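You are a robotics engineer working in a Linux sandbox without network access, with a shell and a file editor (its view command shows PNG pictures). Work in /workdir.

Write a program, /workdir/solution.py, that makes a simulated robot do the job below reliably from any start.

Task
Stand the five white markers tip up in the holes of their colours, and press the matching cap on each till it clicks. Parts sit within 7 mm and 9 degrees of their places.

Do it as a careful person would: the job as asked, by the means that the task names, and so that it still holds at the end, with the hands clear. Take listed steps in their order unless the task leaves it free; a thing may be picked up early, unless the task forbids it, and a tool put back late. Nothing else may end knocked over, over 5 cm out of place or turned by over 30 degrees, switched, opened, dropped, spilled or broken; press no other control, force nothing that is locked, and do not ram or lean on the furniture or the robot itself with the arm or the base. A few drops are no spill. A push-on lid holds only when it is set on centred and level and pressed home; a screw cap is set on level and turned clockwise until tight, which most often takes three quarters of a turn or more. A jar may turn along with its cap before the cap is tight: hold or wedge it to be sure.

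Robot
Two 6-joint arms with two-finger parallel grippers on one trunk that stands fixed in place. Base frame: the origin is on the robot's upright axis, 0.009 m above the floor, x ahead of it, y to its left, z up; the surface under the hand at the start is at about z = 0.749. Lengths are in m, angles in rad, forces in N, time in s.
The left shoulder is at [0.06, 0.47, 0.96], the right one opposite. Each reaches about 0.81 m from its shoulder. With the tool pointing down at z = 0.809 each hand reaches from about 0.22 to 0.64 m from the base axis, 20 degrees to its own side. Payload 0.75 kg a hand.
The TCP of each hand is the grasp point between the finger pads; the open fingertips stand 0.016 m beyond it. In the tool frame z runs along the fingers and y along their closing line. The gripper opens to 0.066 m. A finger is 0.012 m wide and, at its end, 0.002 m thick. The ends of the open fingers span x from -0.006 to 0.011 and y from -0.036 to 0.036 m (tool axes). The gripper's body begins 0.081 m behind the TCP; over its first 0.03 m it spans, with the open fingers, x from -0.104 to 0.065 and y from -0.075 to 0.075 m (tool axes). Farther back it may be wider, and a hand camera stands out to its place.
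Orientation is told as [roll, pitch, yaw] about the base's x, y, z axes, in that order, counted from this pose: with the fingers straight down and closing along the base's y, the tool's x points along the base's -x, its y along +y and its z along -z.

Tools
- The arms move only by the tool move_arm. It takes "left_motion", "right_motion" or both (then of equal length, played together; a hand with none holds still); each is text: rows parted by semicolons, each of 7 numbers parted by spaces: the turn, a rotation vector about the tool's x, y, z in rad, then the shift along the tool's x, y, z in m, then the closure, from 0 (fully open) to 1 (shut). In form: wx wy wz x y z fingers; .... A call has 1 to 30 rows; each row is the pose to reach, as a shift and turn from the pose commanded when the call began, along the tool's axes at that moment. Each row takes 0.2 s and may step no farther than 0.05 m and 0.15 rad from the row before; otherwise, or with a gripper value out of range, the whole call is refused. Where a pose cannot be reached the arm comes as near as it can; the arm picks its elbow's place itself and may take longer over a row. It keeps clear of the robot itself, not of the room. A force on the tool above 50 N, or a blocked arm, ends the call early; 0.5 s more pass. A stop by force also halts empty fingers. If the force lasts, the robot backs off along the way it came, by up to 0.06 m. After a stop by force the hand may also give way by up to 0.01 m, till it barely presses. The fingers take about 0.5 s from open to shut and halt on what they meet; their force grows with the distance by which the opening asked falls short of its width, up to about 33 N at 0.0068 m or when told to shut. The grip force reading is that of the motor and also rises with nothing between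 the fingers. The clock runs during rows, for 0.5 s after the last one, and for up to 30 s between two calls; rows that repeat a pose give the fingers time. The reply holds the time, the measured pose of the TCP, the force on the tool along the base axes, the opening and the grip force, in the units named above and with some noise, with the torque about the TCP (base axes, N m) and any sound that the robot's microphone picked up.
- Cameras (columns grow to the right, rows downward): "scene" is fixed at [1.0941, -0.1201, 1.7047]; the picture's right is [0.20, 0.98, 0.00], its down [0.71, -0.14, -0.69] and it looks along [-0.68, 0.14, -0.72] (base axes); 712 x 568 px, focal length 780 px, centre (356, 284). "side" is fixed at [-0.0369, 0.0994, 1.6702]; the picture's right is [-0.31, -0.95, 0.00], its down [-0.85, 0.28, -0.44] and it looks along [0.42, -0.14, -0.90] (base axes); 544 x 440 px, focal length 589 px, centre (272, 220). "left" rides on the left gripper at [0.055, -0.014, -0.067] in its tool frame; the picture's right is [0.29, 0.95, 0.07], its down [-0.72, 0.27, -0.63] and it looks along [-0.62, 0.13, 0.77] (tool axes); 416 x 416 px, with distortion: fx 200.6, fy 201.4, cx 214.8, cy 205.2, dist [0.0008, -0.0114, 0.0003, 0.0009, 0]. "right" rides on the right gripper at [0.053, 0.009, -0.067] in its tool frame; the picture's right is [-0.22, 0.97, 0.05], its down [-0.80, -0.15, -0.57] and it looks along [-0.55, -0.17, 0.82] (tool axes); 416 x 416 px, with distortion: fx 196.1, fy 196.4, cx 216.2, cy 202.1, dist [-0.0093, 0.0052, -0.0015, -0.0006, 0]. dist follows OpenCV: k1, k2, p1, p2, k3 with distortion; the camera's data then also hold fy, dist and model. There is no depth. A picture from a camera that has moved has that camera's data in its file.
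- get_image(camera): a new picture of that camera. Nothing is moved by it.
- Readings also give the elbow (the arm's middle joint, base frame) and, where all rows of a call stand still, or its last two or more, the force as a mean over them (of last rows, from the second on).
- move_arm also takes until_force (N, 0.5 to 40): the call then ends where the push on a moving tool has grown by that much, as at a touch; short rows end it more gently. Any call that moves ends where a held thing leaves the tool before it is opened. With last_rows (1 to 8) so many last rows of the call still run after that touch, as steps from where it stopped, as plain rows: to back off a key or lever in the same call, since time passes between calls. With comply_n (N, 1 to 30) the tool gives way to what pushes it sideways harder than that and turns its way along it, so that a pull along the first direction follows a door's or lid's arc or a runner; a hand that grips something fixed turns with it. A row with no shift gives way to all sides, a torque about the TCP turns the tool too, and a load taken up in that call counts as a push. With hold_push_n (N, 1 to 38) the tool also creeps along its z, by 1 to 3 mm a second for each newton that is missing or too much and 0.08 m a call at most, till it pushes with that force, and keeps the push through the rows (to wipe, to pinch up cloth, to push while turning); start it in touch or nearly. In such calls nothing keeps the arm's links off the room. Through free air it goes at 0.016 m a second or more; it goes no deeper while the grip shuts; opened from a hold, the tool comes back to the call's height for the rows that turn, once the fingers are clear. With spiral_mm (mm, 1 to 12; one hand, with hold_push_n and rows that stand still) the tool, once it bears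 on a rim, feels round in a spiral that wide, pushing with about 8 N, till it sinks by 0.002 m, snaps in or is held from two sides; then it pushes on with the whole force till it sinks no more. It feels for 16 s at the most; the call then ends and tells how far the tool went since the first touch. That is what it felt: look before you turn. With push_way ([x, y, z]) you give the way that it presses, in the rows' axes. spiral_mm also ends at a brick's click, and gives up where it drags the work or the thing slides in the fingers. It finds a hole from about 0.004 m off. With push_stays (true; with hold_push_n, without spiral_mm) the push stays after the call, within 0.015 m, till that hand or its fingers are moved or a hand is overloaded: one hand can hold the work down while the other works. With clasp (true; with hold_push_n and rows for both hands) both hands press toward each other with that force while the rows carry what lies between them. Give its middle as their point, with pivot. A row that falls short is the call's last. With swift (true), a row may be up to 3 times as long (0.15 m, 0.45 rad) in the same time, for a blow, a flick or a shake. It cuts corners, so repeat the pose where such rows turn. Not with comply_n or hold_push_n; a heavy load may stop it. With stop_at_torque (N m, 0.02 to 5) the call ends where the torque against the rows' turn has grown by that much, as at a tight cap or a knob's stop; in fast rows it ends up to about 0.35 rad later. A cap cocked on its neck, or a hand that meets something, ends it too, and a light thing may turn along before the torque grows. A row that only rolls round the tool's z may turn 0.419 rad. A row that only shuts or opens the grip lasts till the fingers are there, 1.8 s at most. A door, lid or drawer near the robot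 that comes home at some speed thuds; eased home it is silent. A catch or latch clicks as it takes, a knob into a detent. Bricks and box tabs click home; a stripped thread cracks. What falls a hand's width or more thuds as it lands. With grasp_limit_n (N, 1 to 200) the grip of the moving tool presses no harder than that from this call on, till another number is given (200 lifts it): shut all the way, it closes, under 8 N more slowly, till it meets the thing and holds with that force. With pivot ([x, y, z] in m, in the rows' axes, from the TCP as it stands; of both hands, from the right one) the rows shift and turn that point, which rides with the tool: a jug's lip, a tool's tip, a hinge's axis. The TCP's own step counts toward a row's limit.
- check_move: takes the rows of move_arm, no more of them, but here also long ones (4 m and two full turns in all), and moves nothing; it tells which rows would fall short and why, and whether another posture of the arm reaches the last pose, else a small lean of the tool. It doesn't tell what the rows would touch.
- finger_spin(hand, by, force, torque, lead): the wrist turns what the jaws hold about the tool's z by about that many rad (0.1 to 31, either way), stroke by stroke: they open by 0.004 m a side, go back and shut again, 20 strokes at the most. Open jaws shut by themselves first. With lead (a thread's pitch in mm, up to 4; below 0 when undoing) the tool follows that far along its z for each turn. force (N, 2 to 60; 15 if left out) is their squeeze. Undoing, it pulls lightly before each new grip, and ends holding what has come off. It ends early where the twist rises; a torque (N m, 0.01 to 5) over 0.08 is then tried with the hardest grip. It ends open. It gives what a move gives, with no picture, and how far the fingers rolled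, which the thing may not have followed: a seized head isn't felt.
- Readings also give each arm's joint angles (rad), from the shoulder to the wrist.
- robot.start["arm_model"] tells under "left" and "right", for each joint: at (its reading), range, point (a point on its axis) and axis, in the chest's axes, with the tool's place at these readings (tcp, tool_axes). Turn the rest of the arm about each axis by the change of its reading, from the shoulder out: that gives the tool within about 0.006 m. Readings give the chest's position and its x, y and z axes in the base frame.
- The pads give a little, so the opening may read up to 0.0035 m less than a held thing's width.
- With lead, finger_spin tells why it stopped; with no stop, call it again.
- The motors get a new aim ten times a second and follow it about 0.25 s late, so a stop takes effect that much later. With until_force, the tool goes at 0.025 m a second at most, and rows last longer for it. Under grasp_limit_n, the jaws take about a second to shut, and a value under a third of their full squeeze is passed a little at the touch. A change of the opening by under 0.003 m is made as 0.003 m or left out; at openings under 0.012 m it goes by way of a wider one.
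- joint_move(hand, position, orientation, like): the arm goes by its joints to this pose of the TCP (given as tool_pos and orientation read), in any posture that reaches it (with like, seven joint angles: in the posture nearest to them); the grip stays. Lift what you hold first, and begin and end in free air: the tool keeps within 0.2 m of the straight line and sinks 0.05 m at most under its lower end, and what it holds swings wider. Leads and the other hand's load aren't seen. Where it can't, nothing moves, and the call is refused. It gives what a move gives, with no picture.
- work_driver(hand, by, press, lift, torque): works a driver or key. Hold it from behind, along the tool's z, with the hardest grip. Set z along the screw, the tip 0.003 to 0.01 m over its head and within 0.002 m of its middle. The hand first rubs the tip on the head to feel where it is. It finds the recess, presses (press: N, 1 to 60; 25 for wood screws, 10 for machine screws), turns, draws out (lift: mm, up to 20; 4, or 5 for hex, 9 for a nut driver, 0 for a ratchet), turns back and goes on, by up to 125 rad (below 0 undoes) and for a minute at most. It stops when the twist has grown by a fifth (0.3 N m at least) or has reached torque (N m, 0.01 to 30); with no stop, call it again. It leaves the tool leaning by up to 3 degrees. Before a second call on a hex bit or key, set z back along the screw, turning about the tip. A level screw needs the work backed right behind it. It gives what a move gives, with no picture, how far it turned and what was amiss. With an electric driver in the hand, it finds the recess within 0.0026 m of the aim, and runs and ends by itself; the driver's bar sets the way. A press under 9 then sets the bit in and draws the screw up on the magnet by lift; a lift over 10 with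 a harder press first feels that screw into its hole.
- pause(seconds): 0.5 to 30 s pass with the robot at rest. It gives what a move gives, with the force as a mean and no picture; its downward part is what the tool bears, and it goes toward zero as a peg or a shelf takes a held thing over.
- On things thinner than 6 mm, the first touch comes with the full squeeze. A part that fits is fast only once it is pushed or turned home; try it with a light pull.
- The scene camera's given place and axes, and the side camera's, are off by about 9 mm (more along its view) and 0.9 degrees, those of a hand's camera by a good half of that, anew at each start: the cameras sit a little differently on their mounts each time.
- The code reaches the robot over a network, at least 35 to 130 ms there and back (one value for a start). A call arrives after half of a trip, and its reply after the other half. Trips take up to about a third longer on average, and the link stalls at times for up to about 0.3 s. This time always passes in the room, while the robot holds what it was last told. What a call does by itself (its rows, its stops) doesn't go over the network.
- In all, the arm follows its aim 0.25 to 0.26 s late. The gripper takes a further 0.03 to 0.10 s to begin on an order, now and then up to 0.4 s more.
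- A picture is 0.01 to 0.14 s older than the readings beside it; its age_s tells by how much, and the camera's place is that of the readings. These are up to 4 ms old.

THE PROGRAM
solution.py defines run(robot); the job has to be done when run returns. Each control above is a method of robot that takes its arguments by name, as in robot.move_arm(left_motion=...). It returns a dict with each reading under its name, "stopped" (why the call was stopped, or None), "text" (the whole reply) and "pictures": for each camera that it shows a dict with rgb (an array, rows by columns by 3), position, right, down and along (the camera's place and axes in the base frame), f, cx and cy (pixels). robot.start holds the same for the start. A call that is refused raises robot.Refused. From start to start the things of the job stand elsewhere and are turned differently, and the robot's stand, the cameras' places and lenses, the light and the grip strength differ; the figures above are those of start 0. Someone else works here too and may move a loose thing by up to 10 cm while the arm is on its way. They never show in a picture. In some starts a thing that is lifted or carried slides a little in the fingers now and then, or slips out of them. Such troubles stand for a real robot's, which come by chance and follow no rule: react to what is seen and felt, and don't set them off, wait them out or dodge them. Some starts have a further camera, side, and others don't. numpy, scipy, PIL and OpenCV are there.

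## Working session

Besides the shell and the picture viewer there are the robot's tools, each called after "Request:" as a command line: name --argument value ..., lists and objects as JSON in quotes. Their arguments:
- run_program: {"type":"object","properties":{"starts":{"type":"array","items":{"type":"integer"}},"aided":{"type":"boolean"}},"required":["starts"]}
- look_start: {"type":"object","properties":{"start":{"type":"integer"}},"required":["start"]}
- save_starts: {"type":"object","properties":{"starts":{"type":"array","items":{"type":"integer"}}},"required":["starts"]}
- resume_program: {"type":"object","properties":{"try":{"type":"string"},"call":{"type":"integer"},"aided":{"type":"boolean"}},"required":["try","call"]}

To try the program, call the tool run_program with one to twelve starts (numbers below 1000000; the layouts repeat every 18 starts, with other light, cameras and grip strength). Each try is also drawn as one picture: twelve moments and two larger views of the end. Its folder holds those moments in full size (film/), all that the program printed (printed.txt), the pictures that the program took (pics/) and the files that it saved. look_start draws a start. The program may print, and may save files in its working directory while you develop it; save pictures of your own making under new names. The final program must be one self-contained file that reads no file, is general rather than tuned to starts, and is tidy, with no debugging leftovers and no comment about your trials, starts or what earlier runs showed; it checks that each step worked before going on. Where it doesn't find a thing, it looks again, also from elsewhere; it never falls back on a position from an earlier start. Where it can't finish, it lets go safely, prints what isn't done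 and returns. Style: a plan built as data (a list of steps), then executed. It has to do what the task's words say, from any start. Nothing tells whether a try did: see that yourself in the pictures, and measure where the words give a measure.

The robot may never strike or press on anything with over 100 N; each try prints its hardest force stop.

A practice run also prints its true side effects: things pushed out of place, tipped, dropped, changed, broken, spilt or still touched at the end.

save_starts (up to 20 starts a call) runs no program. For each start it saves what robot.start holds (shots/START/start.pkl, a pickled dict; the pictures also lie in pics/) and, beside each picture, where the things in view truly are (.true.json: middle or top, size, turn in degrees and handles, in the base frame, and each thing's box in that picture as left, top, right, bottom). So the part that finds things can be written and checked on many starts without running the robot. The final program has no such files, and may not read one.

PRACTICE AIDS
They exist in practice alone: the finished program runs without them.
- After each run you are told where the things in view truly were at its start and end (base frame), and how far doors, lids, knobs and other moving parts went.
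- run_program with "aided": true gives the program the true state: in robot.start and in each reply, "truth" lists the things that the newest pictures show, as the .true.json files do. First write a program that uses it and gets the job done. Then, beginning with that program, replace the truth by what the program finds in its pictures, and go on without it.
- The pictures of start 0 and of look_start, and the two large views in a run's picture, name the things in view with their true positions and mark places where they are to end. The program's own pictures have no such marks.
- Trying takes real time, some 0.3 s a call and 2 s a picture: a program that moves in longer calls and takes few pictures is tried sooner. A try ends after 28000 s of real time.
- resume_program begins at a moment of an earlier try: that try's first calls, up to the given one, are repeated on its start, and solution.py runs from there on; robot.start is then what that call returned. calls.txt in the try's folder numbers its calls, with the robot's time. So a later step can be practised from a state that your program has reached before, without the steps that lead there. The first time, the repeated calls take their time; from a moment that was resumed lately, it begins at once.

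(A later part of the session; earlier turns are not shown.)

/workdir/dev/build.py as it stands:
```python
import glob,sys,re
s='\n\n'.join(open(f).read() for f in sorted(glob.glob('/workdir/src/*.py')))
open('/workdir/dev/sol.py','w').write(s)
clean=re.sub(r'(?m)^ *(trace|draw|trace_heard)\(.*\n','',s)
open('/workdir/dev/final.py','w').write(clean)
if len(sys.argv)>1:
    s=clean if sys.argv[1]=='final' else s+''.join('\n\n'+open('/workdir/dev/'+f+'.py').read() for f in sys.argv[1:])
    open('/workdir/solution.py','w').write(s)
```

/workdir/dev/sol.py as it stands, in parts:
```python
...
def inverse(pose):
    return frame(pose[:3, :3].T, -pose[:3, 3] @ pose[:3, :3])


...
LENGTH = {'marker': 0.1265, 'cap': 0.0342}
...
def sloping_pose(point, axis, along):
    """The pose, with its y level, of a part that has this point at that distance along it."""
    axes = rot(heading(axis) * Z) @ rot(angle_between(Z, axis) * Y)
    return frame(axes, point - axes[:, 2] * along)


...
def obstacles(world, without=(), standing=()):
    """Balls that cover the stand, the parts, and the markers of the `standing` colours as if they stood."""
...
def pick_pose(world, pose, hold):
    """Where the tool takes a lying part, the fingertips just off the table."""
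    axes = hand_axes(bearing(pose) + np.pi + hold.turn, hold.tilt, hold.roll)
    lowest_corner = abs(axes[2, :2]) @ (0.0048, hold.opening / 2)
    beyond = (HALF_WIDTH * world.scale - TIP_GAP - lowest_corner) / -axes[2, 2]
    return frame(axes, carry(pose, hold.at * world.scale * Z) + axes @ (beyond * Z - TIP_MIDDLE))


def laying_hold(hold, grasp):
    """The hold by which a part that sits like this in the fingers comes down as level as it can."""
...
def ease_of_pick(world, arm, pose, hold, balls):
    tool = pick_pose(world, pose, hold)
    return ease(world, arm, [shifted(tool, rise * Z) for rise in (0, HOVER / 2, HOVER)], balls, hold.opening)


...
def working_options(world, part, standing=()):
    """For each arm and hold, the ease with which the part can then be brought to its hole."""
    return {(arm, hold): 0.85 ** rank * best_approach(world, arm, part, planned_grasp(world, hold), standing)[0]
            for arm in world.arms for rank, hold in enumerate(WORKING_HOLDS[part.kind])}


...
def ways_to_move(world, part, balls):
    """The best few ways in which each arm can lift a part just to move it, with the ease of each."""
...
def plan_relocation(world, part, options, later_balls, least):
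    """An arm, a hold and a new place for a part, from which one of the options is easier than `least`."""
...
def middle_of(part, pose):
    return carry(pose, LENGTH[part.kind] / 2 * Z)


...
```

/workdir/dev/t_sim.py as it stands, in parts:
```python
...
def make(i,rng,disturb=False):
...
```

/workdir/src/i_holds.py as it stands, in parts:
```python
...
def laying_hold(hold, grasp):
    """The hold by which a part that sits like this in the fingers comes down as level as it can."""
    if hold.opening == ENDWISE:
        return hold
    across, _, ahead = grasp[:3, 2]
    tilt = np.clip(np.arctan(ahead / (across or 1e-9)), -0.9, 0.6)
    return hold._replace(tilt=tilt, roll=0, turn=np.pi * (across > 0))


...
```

```bash
cd /workdir && cat src/j_survey.py src/g_world.py; cat dev/replay.py
```

```text
# ---------------------------------------------------------------- looking for the parts

SPOT = np.array([(0, y, z) for y in (-0.003, 0, 0.003) for z in (-0.004, 0, 0.004)])
SPACE = np.moveaxis(np.mgrid[-0.16:0.16:0.004, -0.16:0.16:0.004, 0:0.15:0.004], 0, -1)
SURE = 16
LIKE_ENOUGH = {'marker': 0.5, 'cap': 0.55}

# How far a fit may turn a part about x, y and z, and shift it along them.
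SAME_HEIGHT = np.array([0.01, 0.006, 0.3, 0.01, 0.01, 0.0008])
AS_IT_LIES = np.array([0.01, 0.03, 0.3, 0.01, 0.01, 0.0015])
ANY_SLOPE = np.array([0.01, 0.3, 0.3, 0.01, 0.01, 0.01])
IN_HOLE = np.array([0.03, 0.03, 0.3, 0.001, 0.001, 0.0005])
ON_TIP = np.array([0.06, 0.06, 0.3, 0.0005, 0.0005, 0.001])


def middle_of(part, pose):
    return carry(pose, LENGTH[part.kind] / 2 * Z)


def shade(world, points, pose, pictures):
    """The colour that the pictures show at these points of a part."""
    points = carry(pose, points.reshape(-1, 3) * world.scale)
    return np.median(np.vstack([sample(picture.rgb, picture.project(points)) for picture in pictures]), 0) + 1e-3


def matches(world, patches, pose, pictures):
    return sorted(value for picture in pictures if (value := match(patches, pose, world.scale, picture)) is not None)


def confirming(world, thing, pose, pictures):
    return [picture for picture in pictures if (match(thing.patches, pose, world.scale, picture) or 0) > 0.6]


def likeness(world, part, pose, pictures):
    """How surely the thing at this pose is the part, and no look-alike such as another pen's end."""
    values = matches(world, part.patches, pose, pictures)
    pictures = confirming(world, part, pose, pictures)
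    if not pictures:
        return 0
    paint = shade(world, part.landmarks[:, None] + SPOT, pose, pictures)
    wanted = world.paints.get(part.colour, paint)
    beyond_ends = np.array([[shade(world, SPOT + (0, side, end), pose, pictures).max() for side in (0, -0.016, 0.016)]
                            for end in (-0.018, LENGTH[part.kind] + 0.018)])
    dark_barrel = (beyond_ends[:, 1:].min(1) - beyond_ends[:, 0]).max()
    apart = min(norm(thing.pose[:2, 3] - pose[:2, 3]) for thing in (world.stand, *world.parts)
                if thing.pose is not None)
    taken = any(norm(carry(other.pose, other.landmarks) - middle_of(part, pose)).min() < 0.012
                for other in world.parts if other.state == 'lying' and other is not part)
    strayed = norm((middle_of(part, pose) - middle_of(part, part.pose))[:2]) if part.ever_seen else 0
    doubts = (2 * norm(paint / paint.sum() - wanted / wanted.sum()), 0.2 * abs(np.log(paint.sum() / wanted.sum())),
              max(0, dark_barrel - 0.3) * (part.kind == 'cap'), 0.25 * taken,
              1.5 * max(0, apart - 0.15), 1.5 * np.clip(strayed - 0.12, 0, 0.14))
    return np.mean(values[len(values) // 2:]) - sum(doubts)


def reversed_cap(world, pose):
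    return pose @ frame(rot(np.pi * X), LENGTH['cap'] * world.scale * Z)


def misfit(world, part, pose, picture):
    edges = picture.edges(part.patches, refit(world, part, pose, [picture], (3, 2, 2)), world.scale, 2)
    return np.minimum((edges.misses - np.median(edges.misses)) ** 2, 1).sum() if edges and edges.match else 0


def hollowness(end, picture):
    """Above 0 where a picture shows a dark opening in this end of a cap, below 0 where it shows none."""
    sight = picture.eye - end[:3, 3]
    facing = -unit(sight) @ end[:3, 2]
    size = facing * 0.011 * picture.lens[0, 0] / norm(sight)
    if facing < 0.47 or size < 3 or not picture.shows(picture.project(carry(end, np.outer((-0.004, 0.02), Z)))).all():
        return 0
    up = unit(unit(sight) + facing * end[:3, 2])
    face, wall = (sample(picture.rgb, picture.project(points)).min(1) + 0.005
                  for points in (end[:3, 3] + np.outer(np.linspace(-0.002, 0.005, 11), up),
                                 carry(end, SPOT + 0.015 * Z) + HALF_WIDTH * up))
    return 12 * min(size / 6, 1) ** 2 * np.clip(2.5 * np.log(0.4 * np.median(wall) / face.min()), -1, 1.5)


def weigh_ends(world, cap, pictures):
    """Add up what speaks for either end being the mouth, which is hollow and not tapered. Put the origin there."""
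    for picture, (sign, end) in itertools.product(pictures, ((1, cap.pose), (-1, reversed_cap(world, cap.pose)))):
        cap.certainty += sign * (hollowness(end, picture) - misfit(world, cap, end, picture))
    trace('ends', cap.name, cap.certainty)
    if cap.certainty < 0:
        cap.pose = reversed_cap(world, cap.pose)
    cap.certainty = min(abs(cap.certainty), 2 * SURE)


def whereabouts(world, parts, pictures, fallen=False):
    """The poses of those of the parts that calibrated pictures show lying or, if fallen, in any pose."""
    sightings = [seen for picture in pictures
                 for seen in sight_parts(parts, picture, world.table, world.scale, ON_TABLE)]
    found = {}
    for part in parts:
        places = []
        for seen in sorted((seen for seen in sightings if seen.thing is part), key=lambda seen: -seen.quality):
            marks = carry(seen.pose, part.landmarks)
            if all(norm(marks - carry(pose, part.landmarks)).max() > 0.008 for pose in places):
                places.append(seen.pose)
        flat = [refit(world, part, pose, pictures, (3, 2, 2)) for pose in places[:6]]
        odd = odd_poses(world, part, pictures) if fallen else []
        rated = [(score - handicap, pose) for poses, handicap in ((flat, 0), (odd, 0.08)) for pose in poses
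                 if (score := likeness(world, part, pose, pictures)) > LIKE_ENOUGH[part.kind]]
        trace('identify', part.name, [likeness(world, part, pose, pictures) for pose in flat], [likeness(world, part, pose, pictures) for pose in odd])
        if rated:
            found[part] = max(rated, key=lambda entry: entry[0])[1]
    return found


def identify(world, parts, pictures, fallen=False):
    """Note where these lost parts lie, and which way round, as far as the pictures show it."""
    for part, pose in whereabouts(world, parts, pictures, fallen).items():
        part.pose, part.state, part.certainty, part.ever_seen = pose, 'lying', 0, True
        views = confirming(world, part, pose, pictures)
        world.paints.setdefault(part.colour, shade(world, part.landmarks[:, None] + SPOT, pose, views))
        if part.kind == 'cap':
            weigh_ends(world, part, views)


def refit(world, part, pose, pictures, reaches, spread=AS_IT_LIES):
    pivot = frame(rot(bearing(pose) * Z), carry(pose, part.landmarks * world.scale).mean(0))
    return fit_pose(part.patches, pose, world.scale, pictures, pivot, spread, reaches)


def colour_spots(world, part, pictures):
    """Points in the space round a part's last place that several pictures show in its colour."""
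    points = (SPACE + (*part.pose[:2, 3], world.table)).reshape(len(SPACE), -1, 3)
    label = COLOURS.index(part.colour) + 1
    votes = sum(np.float32(sample(picture.labels, picture.project(points)) == label) for picture in pictures)
    votes = ndimage.gaussian_filter(np.maximum(votes - 1, 0).reshape(SPACE.shape[:3]), 1.3)
    peaks = (votes == ndimage.maximum_filter(votes, 5)) & (votes > 0.3)
    return points.reshape(SPACE.shape)[peaks][np.argsort(-votes[peaks])[:8]]


def odd_poses(world, part, pictures):
    """Poses in which a fallen part may stand, lean or lie on something."""
    spots, scale = colour_spots(world, part, pictures), world.scale
    if part.kind == 'cap':
        spots = spots[norm(spots[:, :2] - world.hole(part.colour)[:2]) > 0.01][:4]
        poses = [sloping_pose(spot, axis, LENGTH['cap'] / 2) for spot in spots for axis in (Z, X, Y, X + Y, X - Y)]
    else:
        poses = [sloping_pose(band, band - butt, BAND_MIDDLE * scale)
                 for band in spots for butt in (*spots, np.r_[band[:2], world.table + BUTT_MIDDLE])
                 if abs(norm(band - butt) - (BAND_MIDDLE - BUTT_MIDDLE) * scale) < 0.015]
    return [refit(world, part, pose, pictures, (6, 4, 2, 2), ANY_SLOPE) for pose in poses]


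def standing_pose(world, marker, pictures, reaches):
    """How a marker leans in its hole, by its band in these pictures."""
    upright = frame(rot(heading(marker.pose[:3, 0]) * Z), world.hole(marker.colour) - HOLE_DEPTH * world.scale * Z)
    pose = fit_pose(marker.patches[1:2], upright, world.scale, pictures, upright, IN_HOLE, reaches)
    trace('lean', (pose[:3, 3] - world.hole(marker.colour)) * 1e3, pose[:3, 2] * 57.3, [match(marker.patches[1:2], pose, world.scale, p) or 0 for p in pictures])
    return pose


def identify_in_place(world, part, pictures):
    """Note it if a lost part has dropped into its hole, or over the tip of its marker."""
    marker = world.markers[part.colour]
    if part is not marker and marker.state != 'placed':
        return
    pose = standing = standing_pose(world, marker, pictures, (6, 4, 2, 2))
    patches = marker.patches[1:2]
    if part is not marker:
        pose, patches = standing @ frame(at=(SHOULDER + 0.007) * world.scale * Z), part.patches
        pose = fit_pose(patches, pose, world.scale, pictures, pose, ON_TIP, (4, 3, 2, 2))
    trace('in place', part.name, (pose[:3, 3] - world.hole(part.colour)) * 1e3, matches(world, patches, pose, pictures))
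    if len(values := matches(world, patches, pose, pictures)) > 1 and np.median(values) > 0.5:
        marker.pose, part.state, part.approach = standing, 'placed', None


def bare_table(world, pictures):
    """A map of where a part may be laid down: on the pale table, or on the dark mat beyond the parts."""
    points, balls = np.dstack([MAP_GRID, np.full(MAP_GRID.shape[:2], world.table)]), obstacles(world)
    beyond = MAP_GRID[..., 0] > balls[:, 0].min() + 0.1
    votes = 0
    for picture in pictures:
        pixels = picture.project(points)
        steep = unit(picture.eye - points)[..., 2] > 0.5
        votes += (picture.shows(pixels) & steep) * ((sample(picture.greys, pixels) + beyond >= 2) - 0.45)
    plain, among = (votes > 0).astype(np.uint8), np.zeros(votes.shape, np.uint8)
    cells = ((balls[:, 1::-1] - MAP_GRID[0, 0, ::-1]) / MAP_CELL).astype(np.int32)
    for cell in cells:
        cv2.circle(plain, cell.tolist(), int(0.016 / MAP_CELL), 1, -1)
    around = np.vstack([cells + np.int32(step) for step in ((-40, 0), (40, 0), (-40, 60), (40, 60))])
    cv2.fillConvexPoly(among, cv2.convexHull(around), 1)
    return (cv2.distanceTransform(cv2.medianBlur(plain, 5), cv2.DIST_L2, 3) * MAP_CELL > 0.022) & (among > 0)


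def check_stand(world, pictures):
    """See that the stand is still in its place, and follow it if it is not."""
    stand = world.stand
    pose = fit_pose(stand.patches, stand.pose, world.scale, pictures, stand.pose, UPRIGHT)
    if max(match(stand.patches, pose, world.scale, picture) or 0 for picture in pictures) < 0.4:
        found = [seen for picture in pictures for seen in sight_stand(picture, world.table, world.scale, UPRIGHT)]
        pose = most_agreed(found).pose if found else stand.pose
    trace('stand', (pose[:3, 3] - stand.pose[:3, 3]) * 1e3, [match(stand.patches, pose, world.scale, p) for p in pictures])
    stand.pose = world.resting(stand, pose)


def look_from(world, arm, joints):
    make_way_for(world, arm)
    arm.set_fingers(WIDEST)
    travel(world, arm, joints)
    return world.look(arm.side)


def find_mouth(world, cap):
    """Look at the ends of a lying cap from low down until it is sure which of them is open."""
    centre, balls, views = middle_of(cap, cap.pose), obstacles(world, [cap]), []
    for arm in world.arms:
        for joints in viewpoints(world, arm, centre, 0.2, (-0.8, -0.55, -0.3, 0)):
            eye = arm.camera(joints, arm.errors)[:3, 3]
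            if (distance_to_segment(balls[:, :3], centre, eye) - balls[:, 3]).min() > 0.015:
                views.append((abs(unit(eye - centre) @ cap.pose[:3, 2]), arm, joints))
    for _ in range(4):
        if cap.certainty >= SURE or not views:
            break
        _, arm, joints = max(views, key=lambda view: view[0])
        views = [view for view in views if view[1] is not arm or abs(view[2] - joints).max() > 0.4]
        picture = look_from(world, arm, joints)
        pose = refit(world, cap, cap.pose, [picture], (8, 4, 2, 2), SAME_HEIGHT)
        draw(picture, cap, pose, world)
        if confirming(world, cap, pose, [picture]):
            cap.pose = pose
            weigh_ends(world, cap, [picture])


def search(world, part):
    """Look for a part that is not where it was: by the fixed cameras, then from more and more places."""
    def promise(view):
        arm, joints = view
        eye = arm.camera(joints, arm.errors)[:3, 3]
        return min(arm.room(joints), 0.2) * min(0.2, *(norm(eye - picture.eye) for picture in pictures))

    make_way_for(world, None)
    pictures = world.overview()
    check_stand(world, pictures)
    last = world.stand.pose if part.pose is None else part.pose
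    likely = whereabouts(world, [part], pictures).get(part, last)
    part.pose, part.state = last, 'lost'
    targets = [middle_of(part, pose) for pose in (likely, last, last)]
    targets += [*carry(world.stand.pose, np.outer((-0.08, 0.08), Y))]
    targets += [spot for arm in world.arms for spot in table_spots(world, arm)]
    for target in targets:
        views = [(arm, joints) for arm in world.arms
                 for joints in viewpoints(world, arm, np.r_[target[:2], world.table], 0.25, (-0.3, 0, 0.3))]
        if views:
            pictures.append(look_from(world, *max(views, key=promise)))
        if not views or len(pictures) < len(world.fixed) + 3:
            continue
        identify_in_place(world, part, pictures)
        if part.state == 'lost':
            identify(world, [part], pictures, fallen=True)
        if part.state != 'lost':
            return
    raise StepFailed(f'the {part.name} was not found')


def keep_track(world):
    """Look over the table, and go to see any part that seems to lie somewhere else by now."""
    pictures = world.overview()
    check_stand(world, pictures)
    unseen = [part for part in world.parts
              if part.state == 'lying' and not confirming(world, part, part.pose, pictures)]
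    for part, pose in whereabouts(world, unseen, pictures).items():
        trace('moved', part.name, (middle_of(part, pose) - middle_of(part, part.pose)) * 1e3)
        if 0.01 < norm(middle_of(part, pose) - middle_of(part, part.pose)) < 0.15:
            search(world, part)


# ---------------------------------------------------------------- the survey

SURVEY_VIEWS = 13


def table_spots(world, arm):
    return [np.array([0.38, share * arm.shoulder[1], world.table]) for share in (0.7, 0.3, -0.1)]


def tour(world, arm, targets, tilts):
    """Take a picture of each target that the arm can look at, each from a new side."""
    for target in targets:
        visited = [picture.joints for picture in world.album if picture.camera == arm.side]
        postures = [joints for joints in viewpoints(world, arm, target, 0.25, tilts)
                    if all(abs(joints - other).max() > 0.2 for other in visited)]
        if postures:
            travel(world, arm, most_telling(arm, postures, visited))
            world.album.append(world.look(arm.side))


def survey(world):
    """Look over the table with both hands, to calibrate the robot and to find all things.

    Tried again, it adds pictures from other places to those that it has.
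    """
    world.forget()
    for arm in world.arms:
        arm.set_fingers(WIDEST)
        park(world, arm)
    pictures = world.album
    pictures += world.overview()
    for arm in world.arms:
        enough, spots = len(pictures) + SURVEY_VIEWS, table_spots(world, arm)
        tour(world, arm, spots, (-0.1, 0.3))
        stands = [seen for picture in pictures for seen in sight_stand(picture, world.table, world.scale, NEAR_TABLE)]
        tour(world, arm, [most_agreed(stands).pose[:3, 3]] * 7 if stands else [], (-0.6, -0.15, 0.3))
        tour(world, arm, itertools.islice(itertools.cycle(spots[::-1]), enough - len(pictures)), (-0.1, 0.3))
        park(world, arm)
        own = [picture for picture in pictures if picture.camera == arm.side]
        arm.camera_in_tool = locate_fingers(arm, own)
        for picture in own:
            mask_fingers(picture, arm.camera_in_tool)
    world.calibrate(pictures)
    for parts in (world.markers, world.caps):
        identify(world, parts.values(), pictures)
    world.bare = bare_table(world, pictures)
# ---------------------------------------------------------------- what is known of the workplace

USUAL_TABLE = 0.757


class FixedCamera:
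    spread = np.array([0.014] * 3 + [0.012] * 3)
    joints = None

    def __init__(self, data):
        self.mount, self.errors = given_pose(data), np.zeros(6)

    def camera(self, _, errors):
        return self.mount @ from_twist(errors)


class World:
    def __init__(self, robot):
        self.robot = robot
        self.arms = [Arm(robot, side) for side in ('left', 'right')]
        self.cameras = {arm.side: arm for arm in self.arms}
        self.fixed = [name for name in robot.start['pictures'] if name not in self.cameras]
        self.cameras.update({name: FixedCamera(robot.start['pictures'][name]) for name in self.fixed})
        self.whites = {name: [] for name in self.cameras}
        self.markers = {colour: Part('marker', colour) for colour in COLOURS}
        self.caps = {colour: Part('cap', colour) for colour in COLOURS}
        self.parts = [*self.markers.values(), *self.caps.values()]
        self.album = []
        self.forget()

    def forget(self):
        """Drop all that has been concluded from the survey's album of pictures."""
        self.insets = dict.fromkeys(self.cameras, EDGE_INSET)
        self.table, self.scale = USUAL_TABLE, 1.0
        self.stand, self.bare, self.calibrated, self.paints = None, None, False, {}
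        for camera in self.cameras.values():
            camera.errors = np.zeros(len(camera.spread))
        for picture in self.album:
            self.correct(picture)

    def hole(self, colour):
        return carry(self.stand.pose, self.stand.holes[colour] * self.scale)

    def look(self, name):
        data = self.robot.get_image(camera=name)['pictures'][name]
        picture, camera = Picture(name, data, self.table, self.whites[name]), self.cameras[name]
        if camera in self.arms:
            picture.joints = camera.joints = camera.nominal_joints(picture.pose @ inverse(camera.mount))
            picture.opening = camera.width
            mask_fingers(picture, camera.camera_in_tool)
        return self.correct(picture)

    def overview(self):
        return [self.look(name) for name in self.fixed]

    def correct(self, picture):
        camera = self.cameras[picture.camera]
        picture.pose, picture.inset = camera.camera(picture.joints, camera.errors), self.insets[picture.camera]
        return picture

    def calibrate(self, pictures):
        """Find stand and markers, and the errors of arms and cameras that make all pictures agree."""
        found = [seen for picture in pictures for seen in sight_stand(picture, self.table, self.scale, NEAR_TABLE)]
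        if not found:
            raise StepFailed('the stand was not found')
        self.stand = most_agreed(found).thing
        found = [seen._replace(thing=self.stand) for seen in found if seen.thing.order == self.stand.order]
        for picture in pictures:
            found += sight_parts(self.markers.values(), picture, self.table, self.scale, NEAR_TABLE)
        best = {(seen.picture, seen.thing): seen for seen in sorted(found, key=lambda seen: seen.quality)}
        things = list(dict.fromkeys(seen.thing for seen in found))
        for thing in things:
            pose = most_agreed([seen for seen in best.values() if seen.thing is thing]).pose
            thing.pose = self.resting(thing, pose)
        for reach in (400, 200, 100, 50, 25, 12, 6, 6):
            self.adjust(pictures, things, reach,
                        {key: landmark_misses(seen, seen.thing.pose, self.scale) for key, seen in best.items()})
        for reach in (5, 3, 2, 2, 2):
            edges = {(picture, thing): picture.edges(thing.patches, thing.pose, self.scale, reach)
                     for picture in pictures for thing in things}
            self.adjust(pictures, things, reach, {key: value for key, value in edges.items() if value})
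        confirmed = [key for key, value in edges.items() if value and value.match > 0.6]
        if sum(thing is self.stand for _, thing in confirmed) < 5:
            raise StepFailed('the pictures of the stand do not agree')
        for arm in self.arms:
            agreeing = {picture for picture, _ in confirmed if picture.camera == arm.side}
            trace('calibrated', arm.side, len(agreeing), self.table * 1e3, self.scale, sum(thing is self.stand for _, thing in confirmed))
            if len(agreeing) < 5:
                raise StepFailed(f"the {arm.side} hand's pictures do not agree")
        self.calibrated = True

    def resting(self, thing, pose):
        """The nearest pose in which a thing rests flat on the table."""
        if thing is self.stand:
            axes, height = rot(heading(pose[:3, 0]) * Z), STAND_SIZE[2]
        else:
            axes, height = lying_pose(Z, pose[:3, 2], 0)[:3, :3], HALF_WIDTH
        return frame(axes, (*pose[:2, 3], self.table + height * self.scale))

    def adjust(self, pictures, things, reach, observed):
        """One least-squares step for table, scale, each camera's errors and inset, and the things."""
        sizes = [2] + [len(camera.spread) + 1 for camera in self.cameras.values()] + [3] * len(things)
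        ends = np.cumsum(sizes)
        block = dict(zip([*self.cameras, *things], map(slice, ends, ends[1:])))
        values, spread = np.zeros(ends[-1]), np.ones(ends[-1])
        values[:2], spread[:2] = (self.table - USUAL_TABLE, self.scale - 1), (0.01, 0.025)
        for name, camera in self.cameras.items():
            values[block[name]] = *camera.errors, self.insets[name] - EDGE_INSET
            spread[block[name]] = *camera.spread, 0.3
        normal, gradient = np.diag(1 / spread**2), values / spread**2
        motions = {picture: camera_motions(self.cameras[picture.camera], picture.joints) for picture in pictures}
        for (picture, thing), edges in observed.items():
            levers = edges.points - (*thing.pose[:2, 3], self.table)
            rows = np.zeros((len(levers), ends[-1]))
            rows[:, :2] = np.c_[edges.slopes[:, 2], (edges.slopes * levers).sum(1)]
            rows[:, block[thing]] = twist_slopes(levers, edges.slopes)[:, 2:5]
            rows[:, block[picture.camera]] = np.c_[-twist_slopes(edges.points, edges.slopes) @ motions[picture].T,
                                                   -edges.solid]
            weights = robust_weights(edges.misses, reach) ** 2
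            normal += rows.T * weights @ rows
            gradient += rows.T * weights @ edges.misses
        step = -np.linalg.solve(normal, gradient)
        self.table, self.scale = self.table + step[0], self.scale + step[1]
        for name, camera in self.cameras.items():
            camera.errors = camera.errors + step[block[name]][:-1]
            self.insets[name] += step[block[name]][-1]
        for thing in things:
            turn, x, y = step[block[thing]]
            thing.pose = self.resting(thing, frame(rot(turn * Z) @ thing.pose[:3, :3], thing.pose[:3, 3] + (x, y, 0)))
        for picture in pictures:
            self.correct(picture)


def camera_motions(camera, joints):
    """The twist, in the base frame, that a unit of each error gives to the camera."""
    back = inverse(camera.camera(joints, camera.errors))
    nudged = camera.errors + 1e-6 * np.eye(len(camera.errors))
    moved = np.array([camera.camera(joints, errors) @ back for errors in nudged])
    return moved[:, (2, 0, 1, 0, 1, 2), (1, 2, 0, 3, 3, 3)] / 1e-6
import sys,pickle,glob,os; sys.path.insert(0,'/workdir/dev')
import sol
from sol import *
np.set_printoptions(precision=1,suppress=True,linewidth=220,legacy='1.25')
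def load(folder):
    f=open(folder+'/rec.pkl','rb');S=pickle.load(f);L=[]
    while True:
        try: L.append(pickle.load(f))
        except Exception: break
    pics=sorted((p for p in glob.glob(folder+'/pics/*.png') if not os.path.basename(p).startswith('000')),key=lambda p:int(os.path.basename(p).split('_')[0]))
    for e,p in zip([e for e in L if e[0]=='get_image'],pics):
        assert e[1]['camera'] in p;e[2]['file']=p
    return S,L
class Replay:
    class Refused(Exception): pass
    def __init__(s,folder): s.start,s.L=load(folder);s.n=0
    def reply(s,i):
        name,kw,r=s.L[i]
        if name=='get_image':
            c=kw['camera'];r=dict(r);r['pictures']={c:dict(r['pictures'][c],rgb=cv2.imread(r['file'])[...,::-1].copy())}
        return r
    def get_image(s,camera):
        while s.L[s.n][0]!='get_image' or s.L[s.n][1]['camera']!=camera: s.n+=1
        s.n+=1;return s.reply(s.n-1)
    def move_arm(s,**kw):
        if s.L[s.n][0]=='move_arm': s.n+=1
        return next(e[2] for e in s.L[s.n-1::-1] if e[0]=='move_arm')
def at(w,n):
    """state after call n (1-based); returns the picture if that call was one"""
    r=w.robot;last=next(e[2] for e in r.L[n-1::-1] if e[0]=='move_arm')
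    for a in w.arms: a.read(last)
    r.n=n-1
    if r.L[n-1][0]=='get_image': return w.look(r.L[n-1][1]['camera'])
def surveyed(folder):
    r=Replay(folder);w=World(r);N=int(next(l for l in open(folder+'/trace.txt') if 'identify' in l).split()[0])
    P=[p for p in (at(w,n) for n in range(1,N+1)) if p]
    for a in w.arms:
        Q=[p for p in P if p.camera==a.side];a.camera_in_tool=locate_fingers(a,Q)
        for p in Q: mask_fingers(p,a.camera_in_tool)
    w.calibrate(P);return w,P
sol.trace=lambda *a:None
sol.draw=lambda *a:None
sol.trace_heard=lambda *a:None
import json
def truth(folder):
    s=folder.rstrip('/').split('start')[-1];T={}
    for f in glob.glob(f'/workdir/shots/{s}/pics/*.true.json'): T.update({t['name']:t for t in json.load(open(f))['things']})
    return T
def cached(folder):
    """world after the survey, and the call numbers of its pictures"""
    f=folder+'/world.pkl'
    if not os.path.exists(f):
        w,P=surveyed(folder)
        for parts in (w.markers,w.caps): identify(w,parts.values(),P)
        pickle.dump(dict(err={n:c.errors for n,c in w.cameras.items()},cit=[a.camera_in_tool for a in w.arms],w={k:getattr(w,k) for k in 'whites insets table scale paints'.split()},order=w.stand.order,stand=w.stand.pose,parts=[p.pose for p in w.parts]),open(f,'wb'))
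    d=pickle.load(open(f,'rb'));w=World(Replay(folder));w.__dict__.update(d['w']);w.calibrated=True
    for n,c in w.cameras.items(): c.errors=d['err'][n]
    for a,c in zip(w.arms,d['cit']): a.camera_in_tool=c
    w.stand=Stand(d['order']);w.stand.pose=d['stand']
    for p,q in zip(w.parts,d['parts']): p.pose,p.state=q,'lying'
    N=int(next(l for l in open(folder+'/trace.txt') if 'identify' in l).split()[0])
    return w,[n for n in range(1,N+1) if w.robot.L[n-1][0]=='get_image']
```

```bash
cd /workdir && python dev/build.py && cat > dev/t_up2.py <<'E'
from t_sim import *
np.set_printoptions(precision=2)
for i in (0,17,5):
    w=make(i,np.random.default_rng(i))
    for p in (w.markers['red'],w.caps['green']):
      for sgn in (1,-1):
        old=p.pose;m=middle_of(p,p.pose)
        L=LENGTH[p.kind]*w.scale
        p.pose=sloping_pose(np.r_[m[:2],w.table+L/2],sgn*Z+.01*X,L/2)
        balls=obstacles(w,[p]);ways=ways_to_move(w,p,balls)
        print(i,p.name,sgn,[(round(x[0],2),x[1].side,round(x[2].tilt,2),round(x[2].turn,2)) for x in ways])
        for worth,arm,hold in ways[:1]:
            g=inverse(pick_pose(w,p.pose,hold))@p.pose
            lv=laying_hold(hold,g);print('   grasp',g[:3,2],g[:3,3]*1e3,lv,'ease at old',ease_of_pick(w,arm,old,lv,balls), (pick_pose(w,old,lv)@g)[:3,2],old[:3,2])
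        t=time.time();r=plan_relocation(w,p,working_options(w,p),balls,0);print('   ->',r and (r[0].side,r[1]),time.time()-t)
        p.pose=old
E
cd dev && python t_up2.py; grep -n "def bearing" -A8 sol.py; grep -n "def sloping_pose" -A8 sol.py;  grep -n "def lying_pose" -A8 sol.py; cat ../src/f_hand.py | head -40
```

```text
0 red marker 1 [(0.82, 'left', 0.6, 0.0), (0.82, 'left', 0.6, 0.26), (0.82, 'left', 0.6, 0.52)]
   grasp [ 0.56  0.   -0.83] [-34.29  -0.    65.59] Hold(at=0.065, tilt=-0.9, roll=0, turn=3.141592653589793, opening=0.024) ease at old -1.272426184452383 [-0.99 -0.09  0.08] [-1.   -0.09  0.  ]
   -> None 2.5107672214508057
0 red marker -1 [(0.82, 'left', 0.6, 0.0), (0.82, 'left', 0.6, 0.26), (0.82, 'left', 0.6, 0.52)]
   grasp [-0.57 -0.    0.82] [ 40.18   0.   -43.26] Hold(at=0.065, tilt=-0.9, roll=0, turn=0.0, opening=0.024) ease at old -1.272426184452383 [-0.99 -0.09 -0.06] [-1.   -0.09  0.  ]
   -> None 2.44096040725708
0 green cap 1 [(0.82, 'left', 0.6, 1.31), (0.66, 'left', 0.6, 1.05), (0.5, 'left', -0.7, 4.45), (0.82, 'right', 0.6, 5.5), (0.76, 'right', -0.7, 1.83), (0.67, 'right', 0.6, 5.24)]
   grasp [ 0.56 -0.01 -0.83] [-7.3   0.17 25.05] Hold(at=0.017, tilt=-0.9, roll=0, turn=3.141592653589793, opening=0.024) ease at old -1 [-0.83 -0.55  0.07] [-0.84 -0.54  0.  ]
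   -> ('right', Hold(at=0.017, tilt=-0.7, roll=0, turn=1.8325957145940461, opening=0.024)) 1.0693387985229492
0 green cap -1 [(0.82, 'left', 0.6, 1.31), (0.66, 'left', 0.6, 1.05), (0.52, 'left', -0.7, 4.45), (0.82, 'right', 0.6, 5.5), (0.76, 'right', -0.7, 1.83), (0.69, 'right', 0.6, 5.24)]
   grasp [-0.57 -0.01  0.82] [12.18  0.17 -3.42] Hold(at=0.017, tilt=-0.9, roll=0, turn=0.0, opening=0.024) ease at old -2.2391618585327366 [-0.84 -0.54 -0.07] [-0.84 -0.54  0.  ]
   -> ('right', Hold(at=0.017, tilt=-0.7, roll=0, turn=1.8325957145940461, opening=0.024)) 1.0838203430175781
17 red marker 1 [(0.82, 'right', 0.6, 1.57), (0.82, 'right', 0.6, 1.83), (0.82, 'right', 0.6, 2.09)]
   grasp [ 0.56 -0.01 -0.83] [-34.12   0.65  64.35] Hold(at=0.065, tilt=-0.9, roll=0, turn=3.141592653589793, opening=0.024) ease at old -1.2517990067519698 [-0.97 -0.22  0.07] [-0.98 -0.21  0.  ]
   -> None 2.345012903213501
17 red marker -1 [(0.82, 'right', 0.6, 1.57), (0.82, 'right', 0.6, 1.83), (0.82, 'right', 0.6, 2.09)]
   grasp [-0.56 -0.01  0.83] [ 38.92   0.65 -42.42] Hold(at=0.065, tilt=-0.9, roll=0, turn=0.0, opening=0.024) ease at old -1 [-0.98 -0.2  -0.07] [-0.98 -0.21  0.  ]
   -> None 2.3405449390411377
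17 green cap 1 [(0.82, 'left', 0.6, 0.26), (0.82, 'left', 0.6, 0.52), (0.82, 'left', 0.6, 0.79)]
   grasp [ 0.56 -0.   -0.83] [-7.02  0.04 25.02] Hold(at=0.017, tilt=-0.9, roll=0, turn=3.141592653589793, opening=0.024) ease at old -1 [ 0.89 -0.45  0.08] [ 0.89 -0.45  0.  ]
   -> None 12.532997608184814
17 green cap -1 [(0.82, 'left', 0.6, 0.26), (0.82, 'left', 0.6, 0.52), (0.82, 'left', 0.6, 0.79)]
   grasp [-0.57 -0.    0.82] [12.09  0.04 -2.9 ] Hold(at=0.017, tilt=-0.9, roll=0, turn=0.0, opening=0.024) ease at old -1 [ 0.89 -0.46 -0.06] [ 0.89 -0.45  0.  ]
   -> None 12.234811544418335
5 red marker 1 [(0.76, 'left', -0.7, 5.24), (0.72, 'left', -0.7, 5.5), (0.6, 'left', -0.7, 4.97), (0.82, 'right', 0.6, 2.36), (0.82, 'right', 0.6, 2.62), (0.82, 'right', 0.6, 2.88)]
   grasp [-0.65  0.01 -0.76] [44.32 -0.56 60.33] Hold(at=0.065, tilt=0.6, roll=0, turn=0.0, opening=0.024) ease at old -1 [ 0.96 -0.01  0.26] [ 1.   -0.02  0.  ]
   -> ('left', Hold(at=0.065, tilt=-0.7, roll=0, turn=5.235987755982989, opening=0.024)) 0.5240037441253662
5 red marker -1 [(0.76, 'left', -0.7, 5.24), (0.69, 'left', -0.7, 5.5), (0.58, 'left', -0.7, 4.97), (0.82, 'right', 0.6, 2.36), (0.82, 'right', 0.6, 2.62), (0.82, 'right', 0.6, 2.88)]
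   grasp [0.64 0.01 0.77] [-39.02  -0.56 -38.61] Hold(at=0.065, tilt=0.6, roll=0, turn=3.141592653589793, opening=0.024) ease at old -1 [ 0.96 -0.03 -0.27] [ 1.   -0.02  0.  ]
   -> ('left', Hold(at=0.065, tilt=-0.7, roll=0, turn=5.235987755982989, opening=0.024)) 0.5043582916259766
5 green cap 1 [(0.82, 'right', 0.6, 1.57), (0.82, 'right', 0.6, 2.09), (0.82, 'right', 0.6, 2.36)]
   grasp [ 0.56 -0.01 -0.83] [-7.15  0.17 24.93] Hold(at=0.017, tilt=-0.9, roll=0, turn=3.141592653589793, opening=0.024) ease at old -1.2517990067520015 [-0.99  0.09  0.07] [-0.99  0.1   0.  ]
   -> None 10.683125734329224
5 green cap -1 [(0.82, 'right', 0.6, 1.57), (0.82, 'right', 0.6, 2.09), (0.82, 'right', 0.6, 2.36)]
   grasp [-0.56 -0.01  0.83] [11.95  0.17 -2.99] Hold(at=0.017, tilt=-0.9, roll=0, turn=0.0, opening=0.024) ease at old -1 [-0.99  0.11 -0.07] [-0.99  0.1   0.  ]
   -> None 10.569220781326294
396:def bearing(pose):
397-    """The way in which a part points over the table; of an upright one, the way in which it faces."""
398-    return heading(pose[:3, 1]) - np.pi / 2
399-
400-
401-def sighting(thing, pose, scale, picture):
402-    quality = match(thing.patches, pose, scale, picture) or 0
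403-    return Sighting(thing, pose, quality, picture, picture.project(carry(pose, thing.landmarks * scale)))
404-
390:def sloping_pose(point, axis, along):
391-    """The pose, with its y level, of a part that has this point at that distance along it."""
392-    axes = rot(heading(axis) * Z) @ rot(angle_between(Z, axis) * Y)
393-    return frame(axes, point - axes[:, 2] * along)
394-
395-
396-def bearing(pose):
397-    """The way in which a part points over the table; of an upright one, the way in which it faces."""
398-    return heading(pose[:3, 1]) - np.pi / 2
386:def lying_pose(middle, axis, length):
387-    return sloping_pose(middle, axis * (1, 1, 0) + 1e-9 * X, length / 2)
388-
389-
390-def sloping_pose(point, axis, along):
391-    """The pose, with its y level, of a part that has this point at that distance along it."""
392-    axes = rot(heading(axis) * Z) @ rot(angle_between(Z, axis) * Y)
393-    return frame(axes, point - axes[:, 2] * along)
394-
# ---------------------------------------------------------------- the shape of a hand

FINGER_OUTLINE = np.array([[-15.2, 3.5, -20], [-2.35, 0, 16], [7.25, 0, 16], [7.25, 2.3, 16], [14.6, 17.9, -20]]) / 1000
FINGER_ROOT = np.array([[19, 3, -38], [23, 3, -60], [23, 37, -60], [-31, 3, -63], [-31, 37, -63]]) / 1000
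FLANK = frame(rot(-1.77 * Y), (0.0113, 0, -0.004))
FINGER_EDGES = ((0, 1, 14), (1, 2, 6), (3, 4, 14))

Piece = namedtuple('Piece', 'corners planes')


def piece(*boxes):
    """The convex hull of boxes, each given as ranges of x, y and z in millimetres."""
    corners = np.unique([corner for box in boxes for corner in itertools.product(*box)], axis=0) / 1000
    return Piece(corners, np.unique(ConvexHull(corners).equations.round(6), axis=0))


FINGER = piece(((-2.4, 7.3), (0, 2.3), (16,)), ((-15.2, 14.6), (0, 18), (-20,)), ((-24, 21), (0, 40), (-75,)))
HAND_BODY = (
    piece(((-42, 42), (-78, 78), (-118, -73))),
    piece(((35, 77), (-30, 30), (-104, -57))),
    piece(((-110, -30), (-28, 28), (-148, -79))),
    piece(((-40, 40), (-40, 40), (-225, -110))),
)


def on_finger(points, side, opening):
    return (points + opening / 2 * Y) * (1, side, 1)


def seen_from(picture, pose):
    view = copy.copy(picture)
    view.pose = pose
    return view


def mask_fingers(picture, camera_in_tool, sides=(-1, 1)):
    """Mark the pixels of a hand's picture that its own fingers cover."""
    view, mask = seen_from(picture, camera_in_tool), np.zeros_like(picture.hidden)
    for side in sides:
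        pixels = view.project(on_finger(np.vstack([FINGER_OUTLINE, FINGER_ROOT]), side, picture.opening))
```

```bash
cd /workdir && sed -i 's/(across or 1e-9)), -0.9, 0.6)/(across or 1e-9)), -0.75, 0.6)/' src/i_holds.py && python dev/build.py && cd dev && python t_up2.py | grep -E "\->|^[0-9]" | cut -c1-150; cat t_up.py
```

```text
0 red marker 1 [(0.82, 'left', 0.6, 0.0), (0.82, 'left', 0.6, 0.26), (0.82, 'left', 0.6, 0.52)]
   -> ('left', Hold(at=0.065, tilt=0.6, roll=0, turn=0.0, opening=0.024)) 0.6484401226043701
0 red marker -1 [(0.82, 'left', 0.6, 0.0), (0.82, 'left', 0.6, 0.26), (0.82, 'left', 0.6, 0.52)]
   -> ('left', Hold(at=0.065, tilt=0.6, roll=0, turn=0.0, opening=0.024)) 0.6666455268859863
0 green cap 1 [(0.82, 'left', 0.6, 1.31), (0.66, 'left', 0.6, 1.05), (0.5, 'left', -0.7, 4.45), (0.82, 'right', 0.6, 5.5), (0.76, 'right', -0.7, 1.83)
   -> ('right', Hold(at=0.017, tilt=0.6, roll=0, turn=5.497787143782138, opening=0.024)) 0.9841492176055908
0 green cap -1 [(0.82, 'left', 0.6, 1.31), (0.66, 'left', 0.6, 1.05), (0.52, 'left', -0.7, 4.45), (0.82, 'right', 0.6, 5.5), (0.76, 'right', -0.7, 1.8
   -> ('right', Hold(at=0.017, tilt=0.6, roll=0, turn=5.497787143782138, opening=0.024)) 0.7951560020446777
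17 red marker 1 [(0.82, 'right', 0.6, 1.57), (0.82, 'right', 0.6, 1.83), (0.82, 'right', 0.6, 2.09)]
   -> ('right', Hold(at=0.065, tilt=0.6, roll=0, turn=1.5707963267948966, opening=0.024)) 2.353631019592285
17 red marker -1 [(0.82, 'right', 0.6, 1.57), (0.82, 'right', 0.6, 1.83), (0.82, 'right', 0.6, 2.09)]
   -> ('right', Hold(at=0.065, tilt=0.6, roll=0, turn=1.5707963267948966, opening=0.024)) 0.6274092197418213
17 green cap 1 [(0.82, 'left', 0.6, 0.26), (0.82, 'left', 0.6, 0.52), (0.82, 'left', 0.6, 0.79)]
   -> ('left', Hold(at=0.017, tilt=0.6, roll=0, turn=0.2617993877991494, opening=0.024)) 0.27773475646972656
17 green cap -1 [(0.82, 'left', 0.6, 0.26), (0.82, 'left', 0.6, 0.52), (0.82, 'left', 0.6, 0.79)]
   -> ('left', Hold(at=0.017, tilt=0.6, roll=0, turn=0.2617993877991494, opening=0.024)) 0.2972407341003418
5 red marker 1 [(0.76, 'left', -0.7, 5.24), (0.72, 'left', -0.7, 5.5), (0.6, 'left', -0.7, 4.97), (0.82, 'right', 0.6, 2.36), (0.82, 'right', 0.6, 2.6
   -> ('left', Hold(at=0.065, tilt=-0.7, roll=0, turn=5.235987755982989, opening=0.024)) 0.5532424449920654
5 red marker -1 [(0.76, 'left', -0.7, 5.24), (0.69, 'left', -0.7, 5.5), (0.58, 'left', -0.7, 4.97), (0.82, 'right', 0.6, 2.36), (0.82, 'right', 0.6, 2
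   -> ('left', Hold(at=0.065, tilt=-0.7, roll=0, turn=5.235987755982989, opening=0.024)) 0.5351550579071045
5 green cap 1 [(0.82, 'right', 0.6, 1.57), (0.82, 'right', 0.6, 2.09), (0.82, 'right', 0.6, 2.36)]
   -> ('right', Hold(at=0.017, tilt=0.6, roll=0, turn=1.5707963267948966, opening=0.024)) 0.3203763961791992
5 green cap -1 [(0.82, 'right', 0.6, 1.57), (0.82, 'right', 0.6, 2.09), (0.82, 'right', 0.6, 2.36)]
   -> ('right', Hold(at=0.017, tilt=0.6, roll=0, turn=1.5707963267948966, opening=0.024)) 0.342379093170166
from replay import *
w,_=cached('../runs/028_start247');P=[p for p in (at(w,n) for n in range(168,181)) if p];m=w.markers['red'];m.pose=frame(at=(.442,-.294,.835));m.state='lost';m.ever_seen=True
print([p.camera for p in P],w.table)
print(colour_spots(w,m,P)*1e3)
for q in odd_poses(w,m,P): print(q[:3,3]*1e3,q[:3,2]*10,[match(m.patches,q,w.scale,p) for p in P],likeness(w,m,q,P))
```

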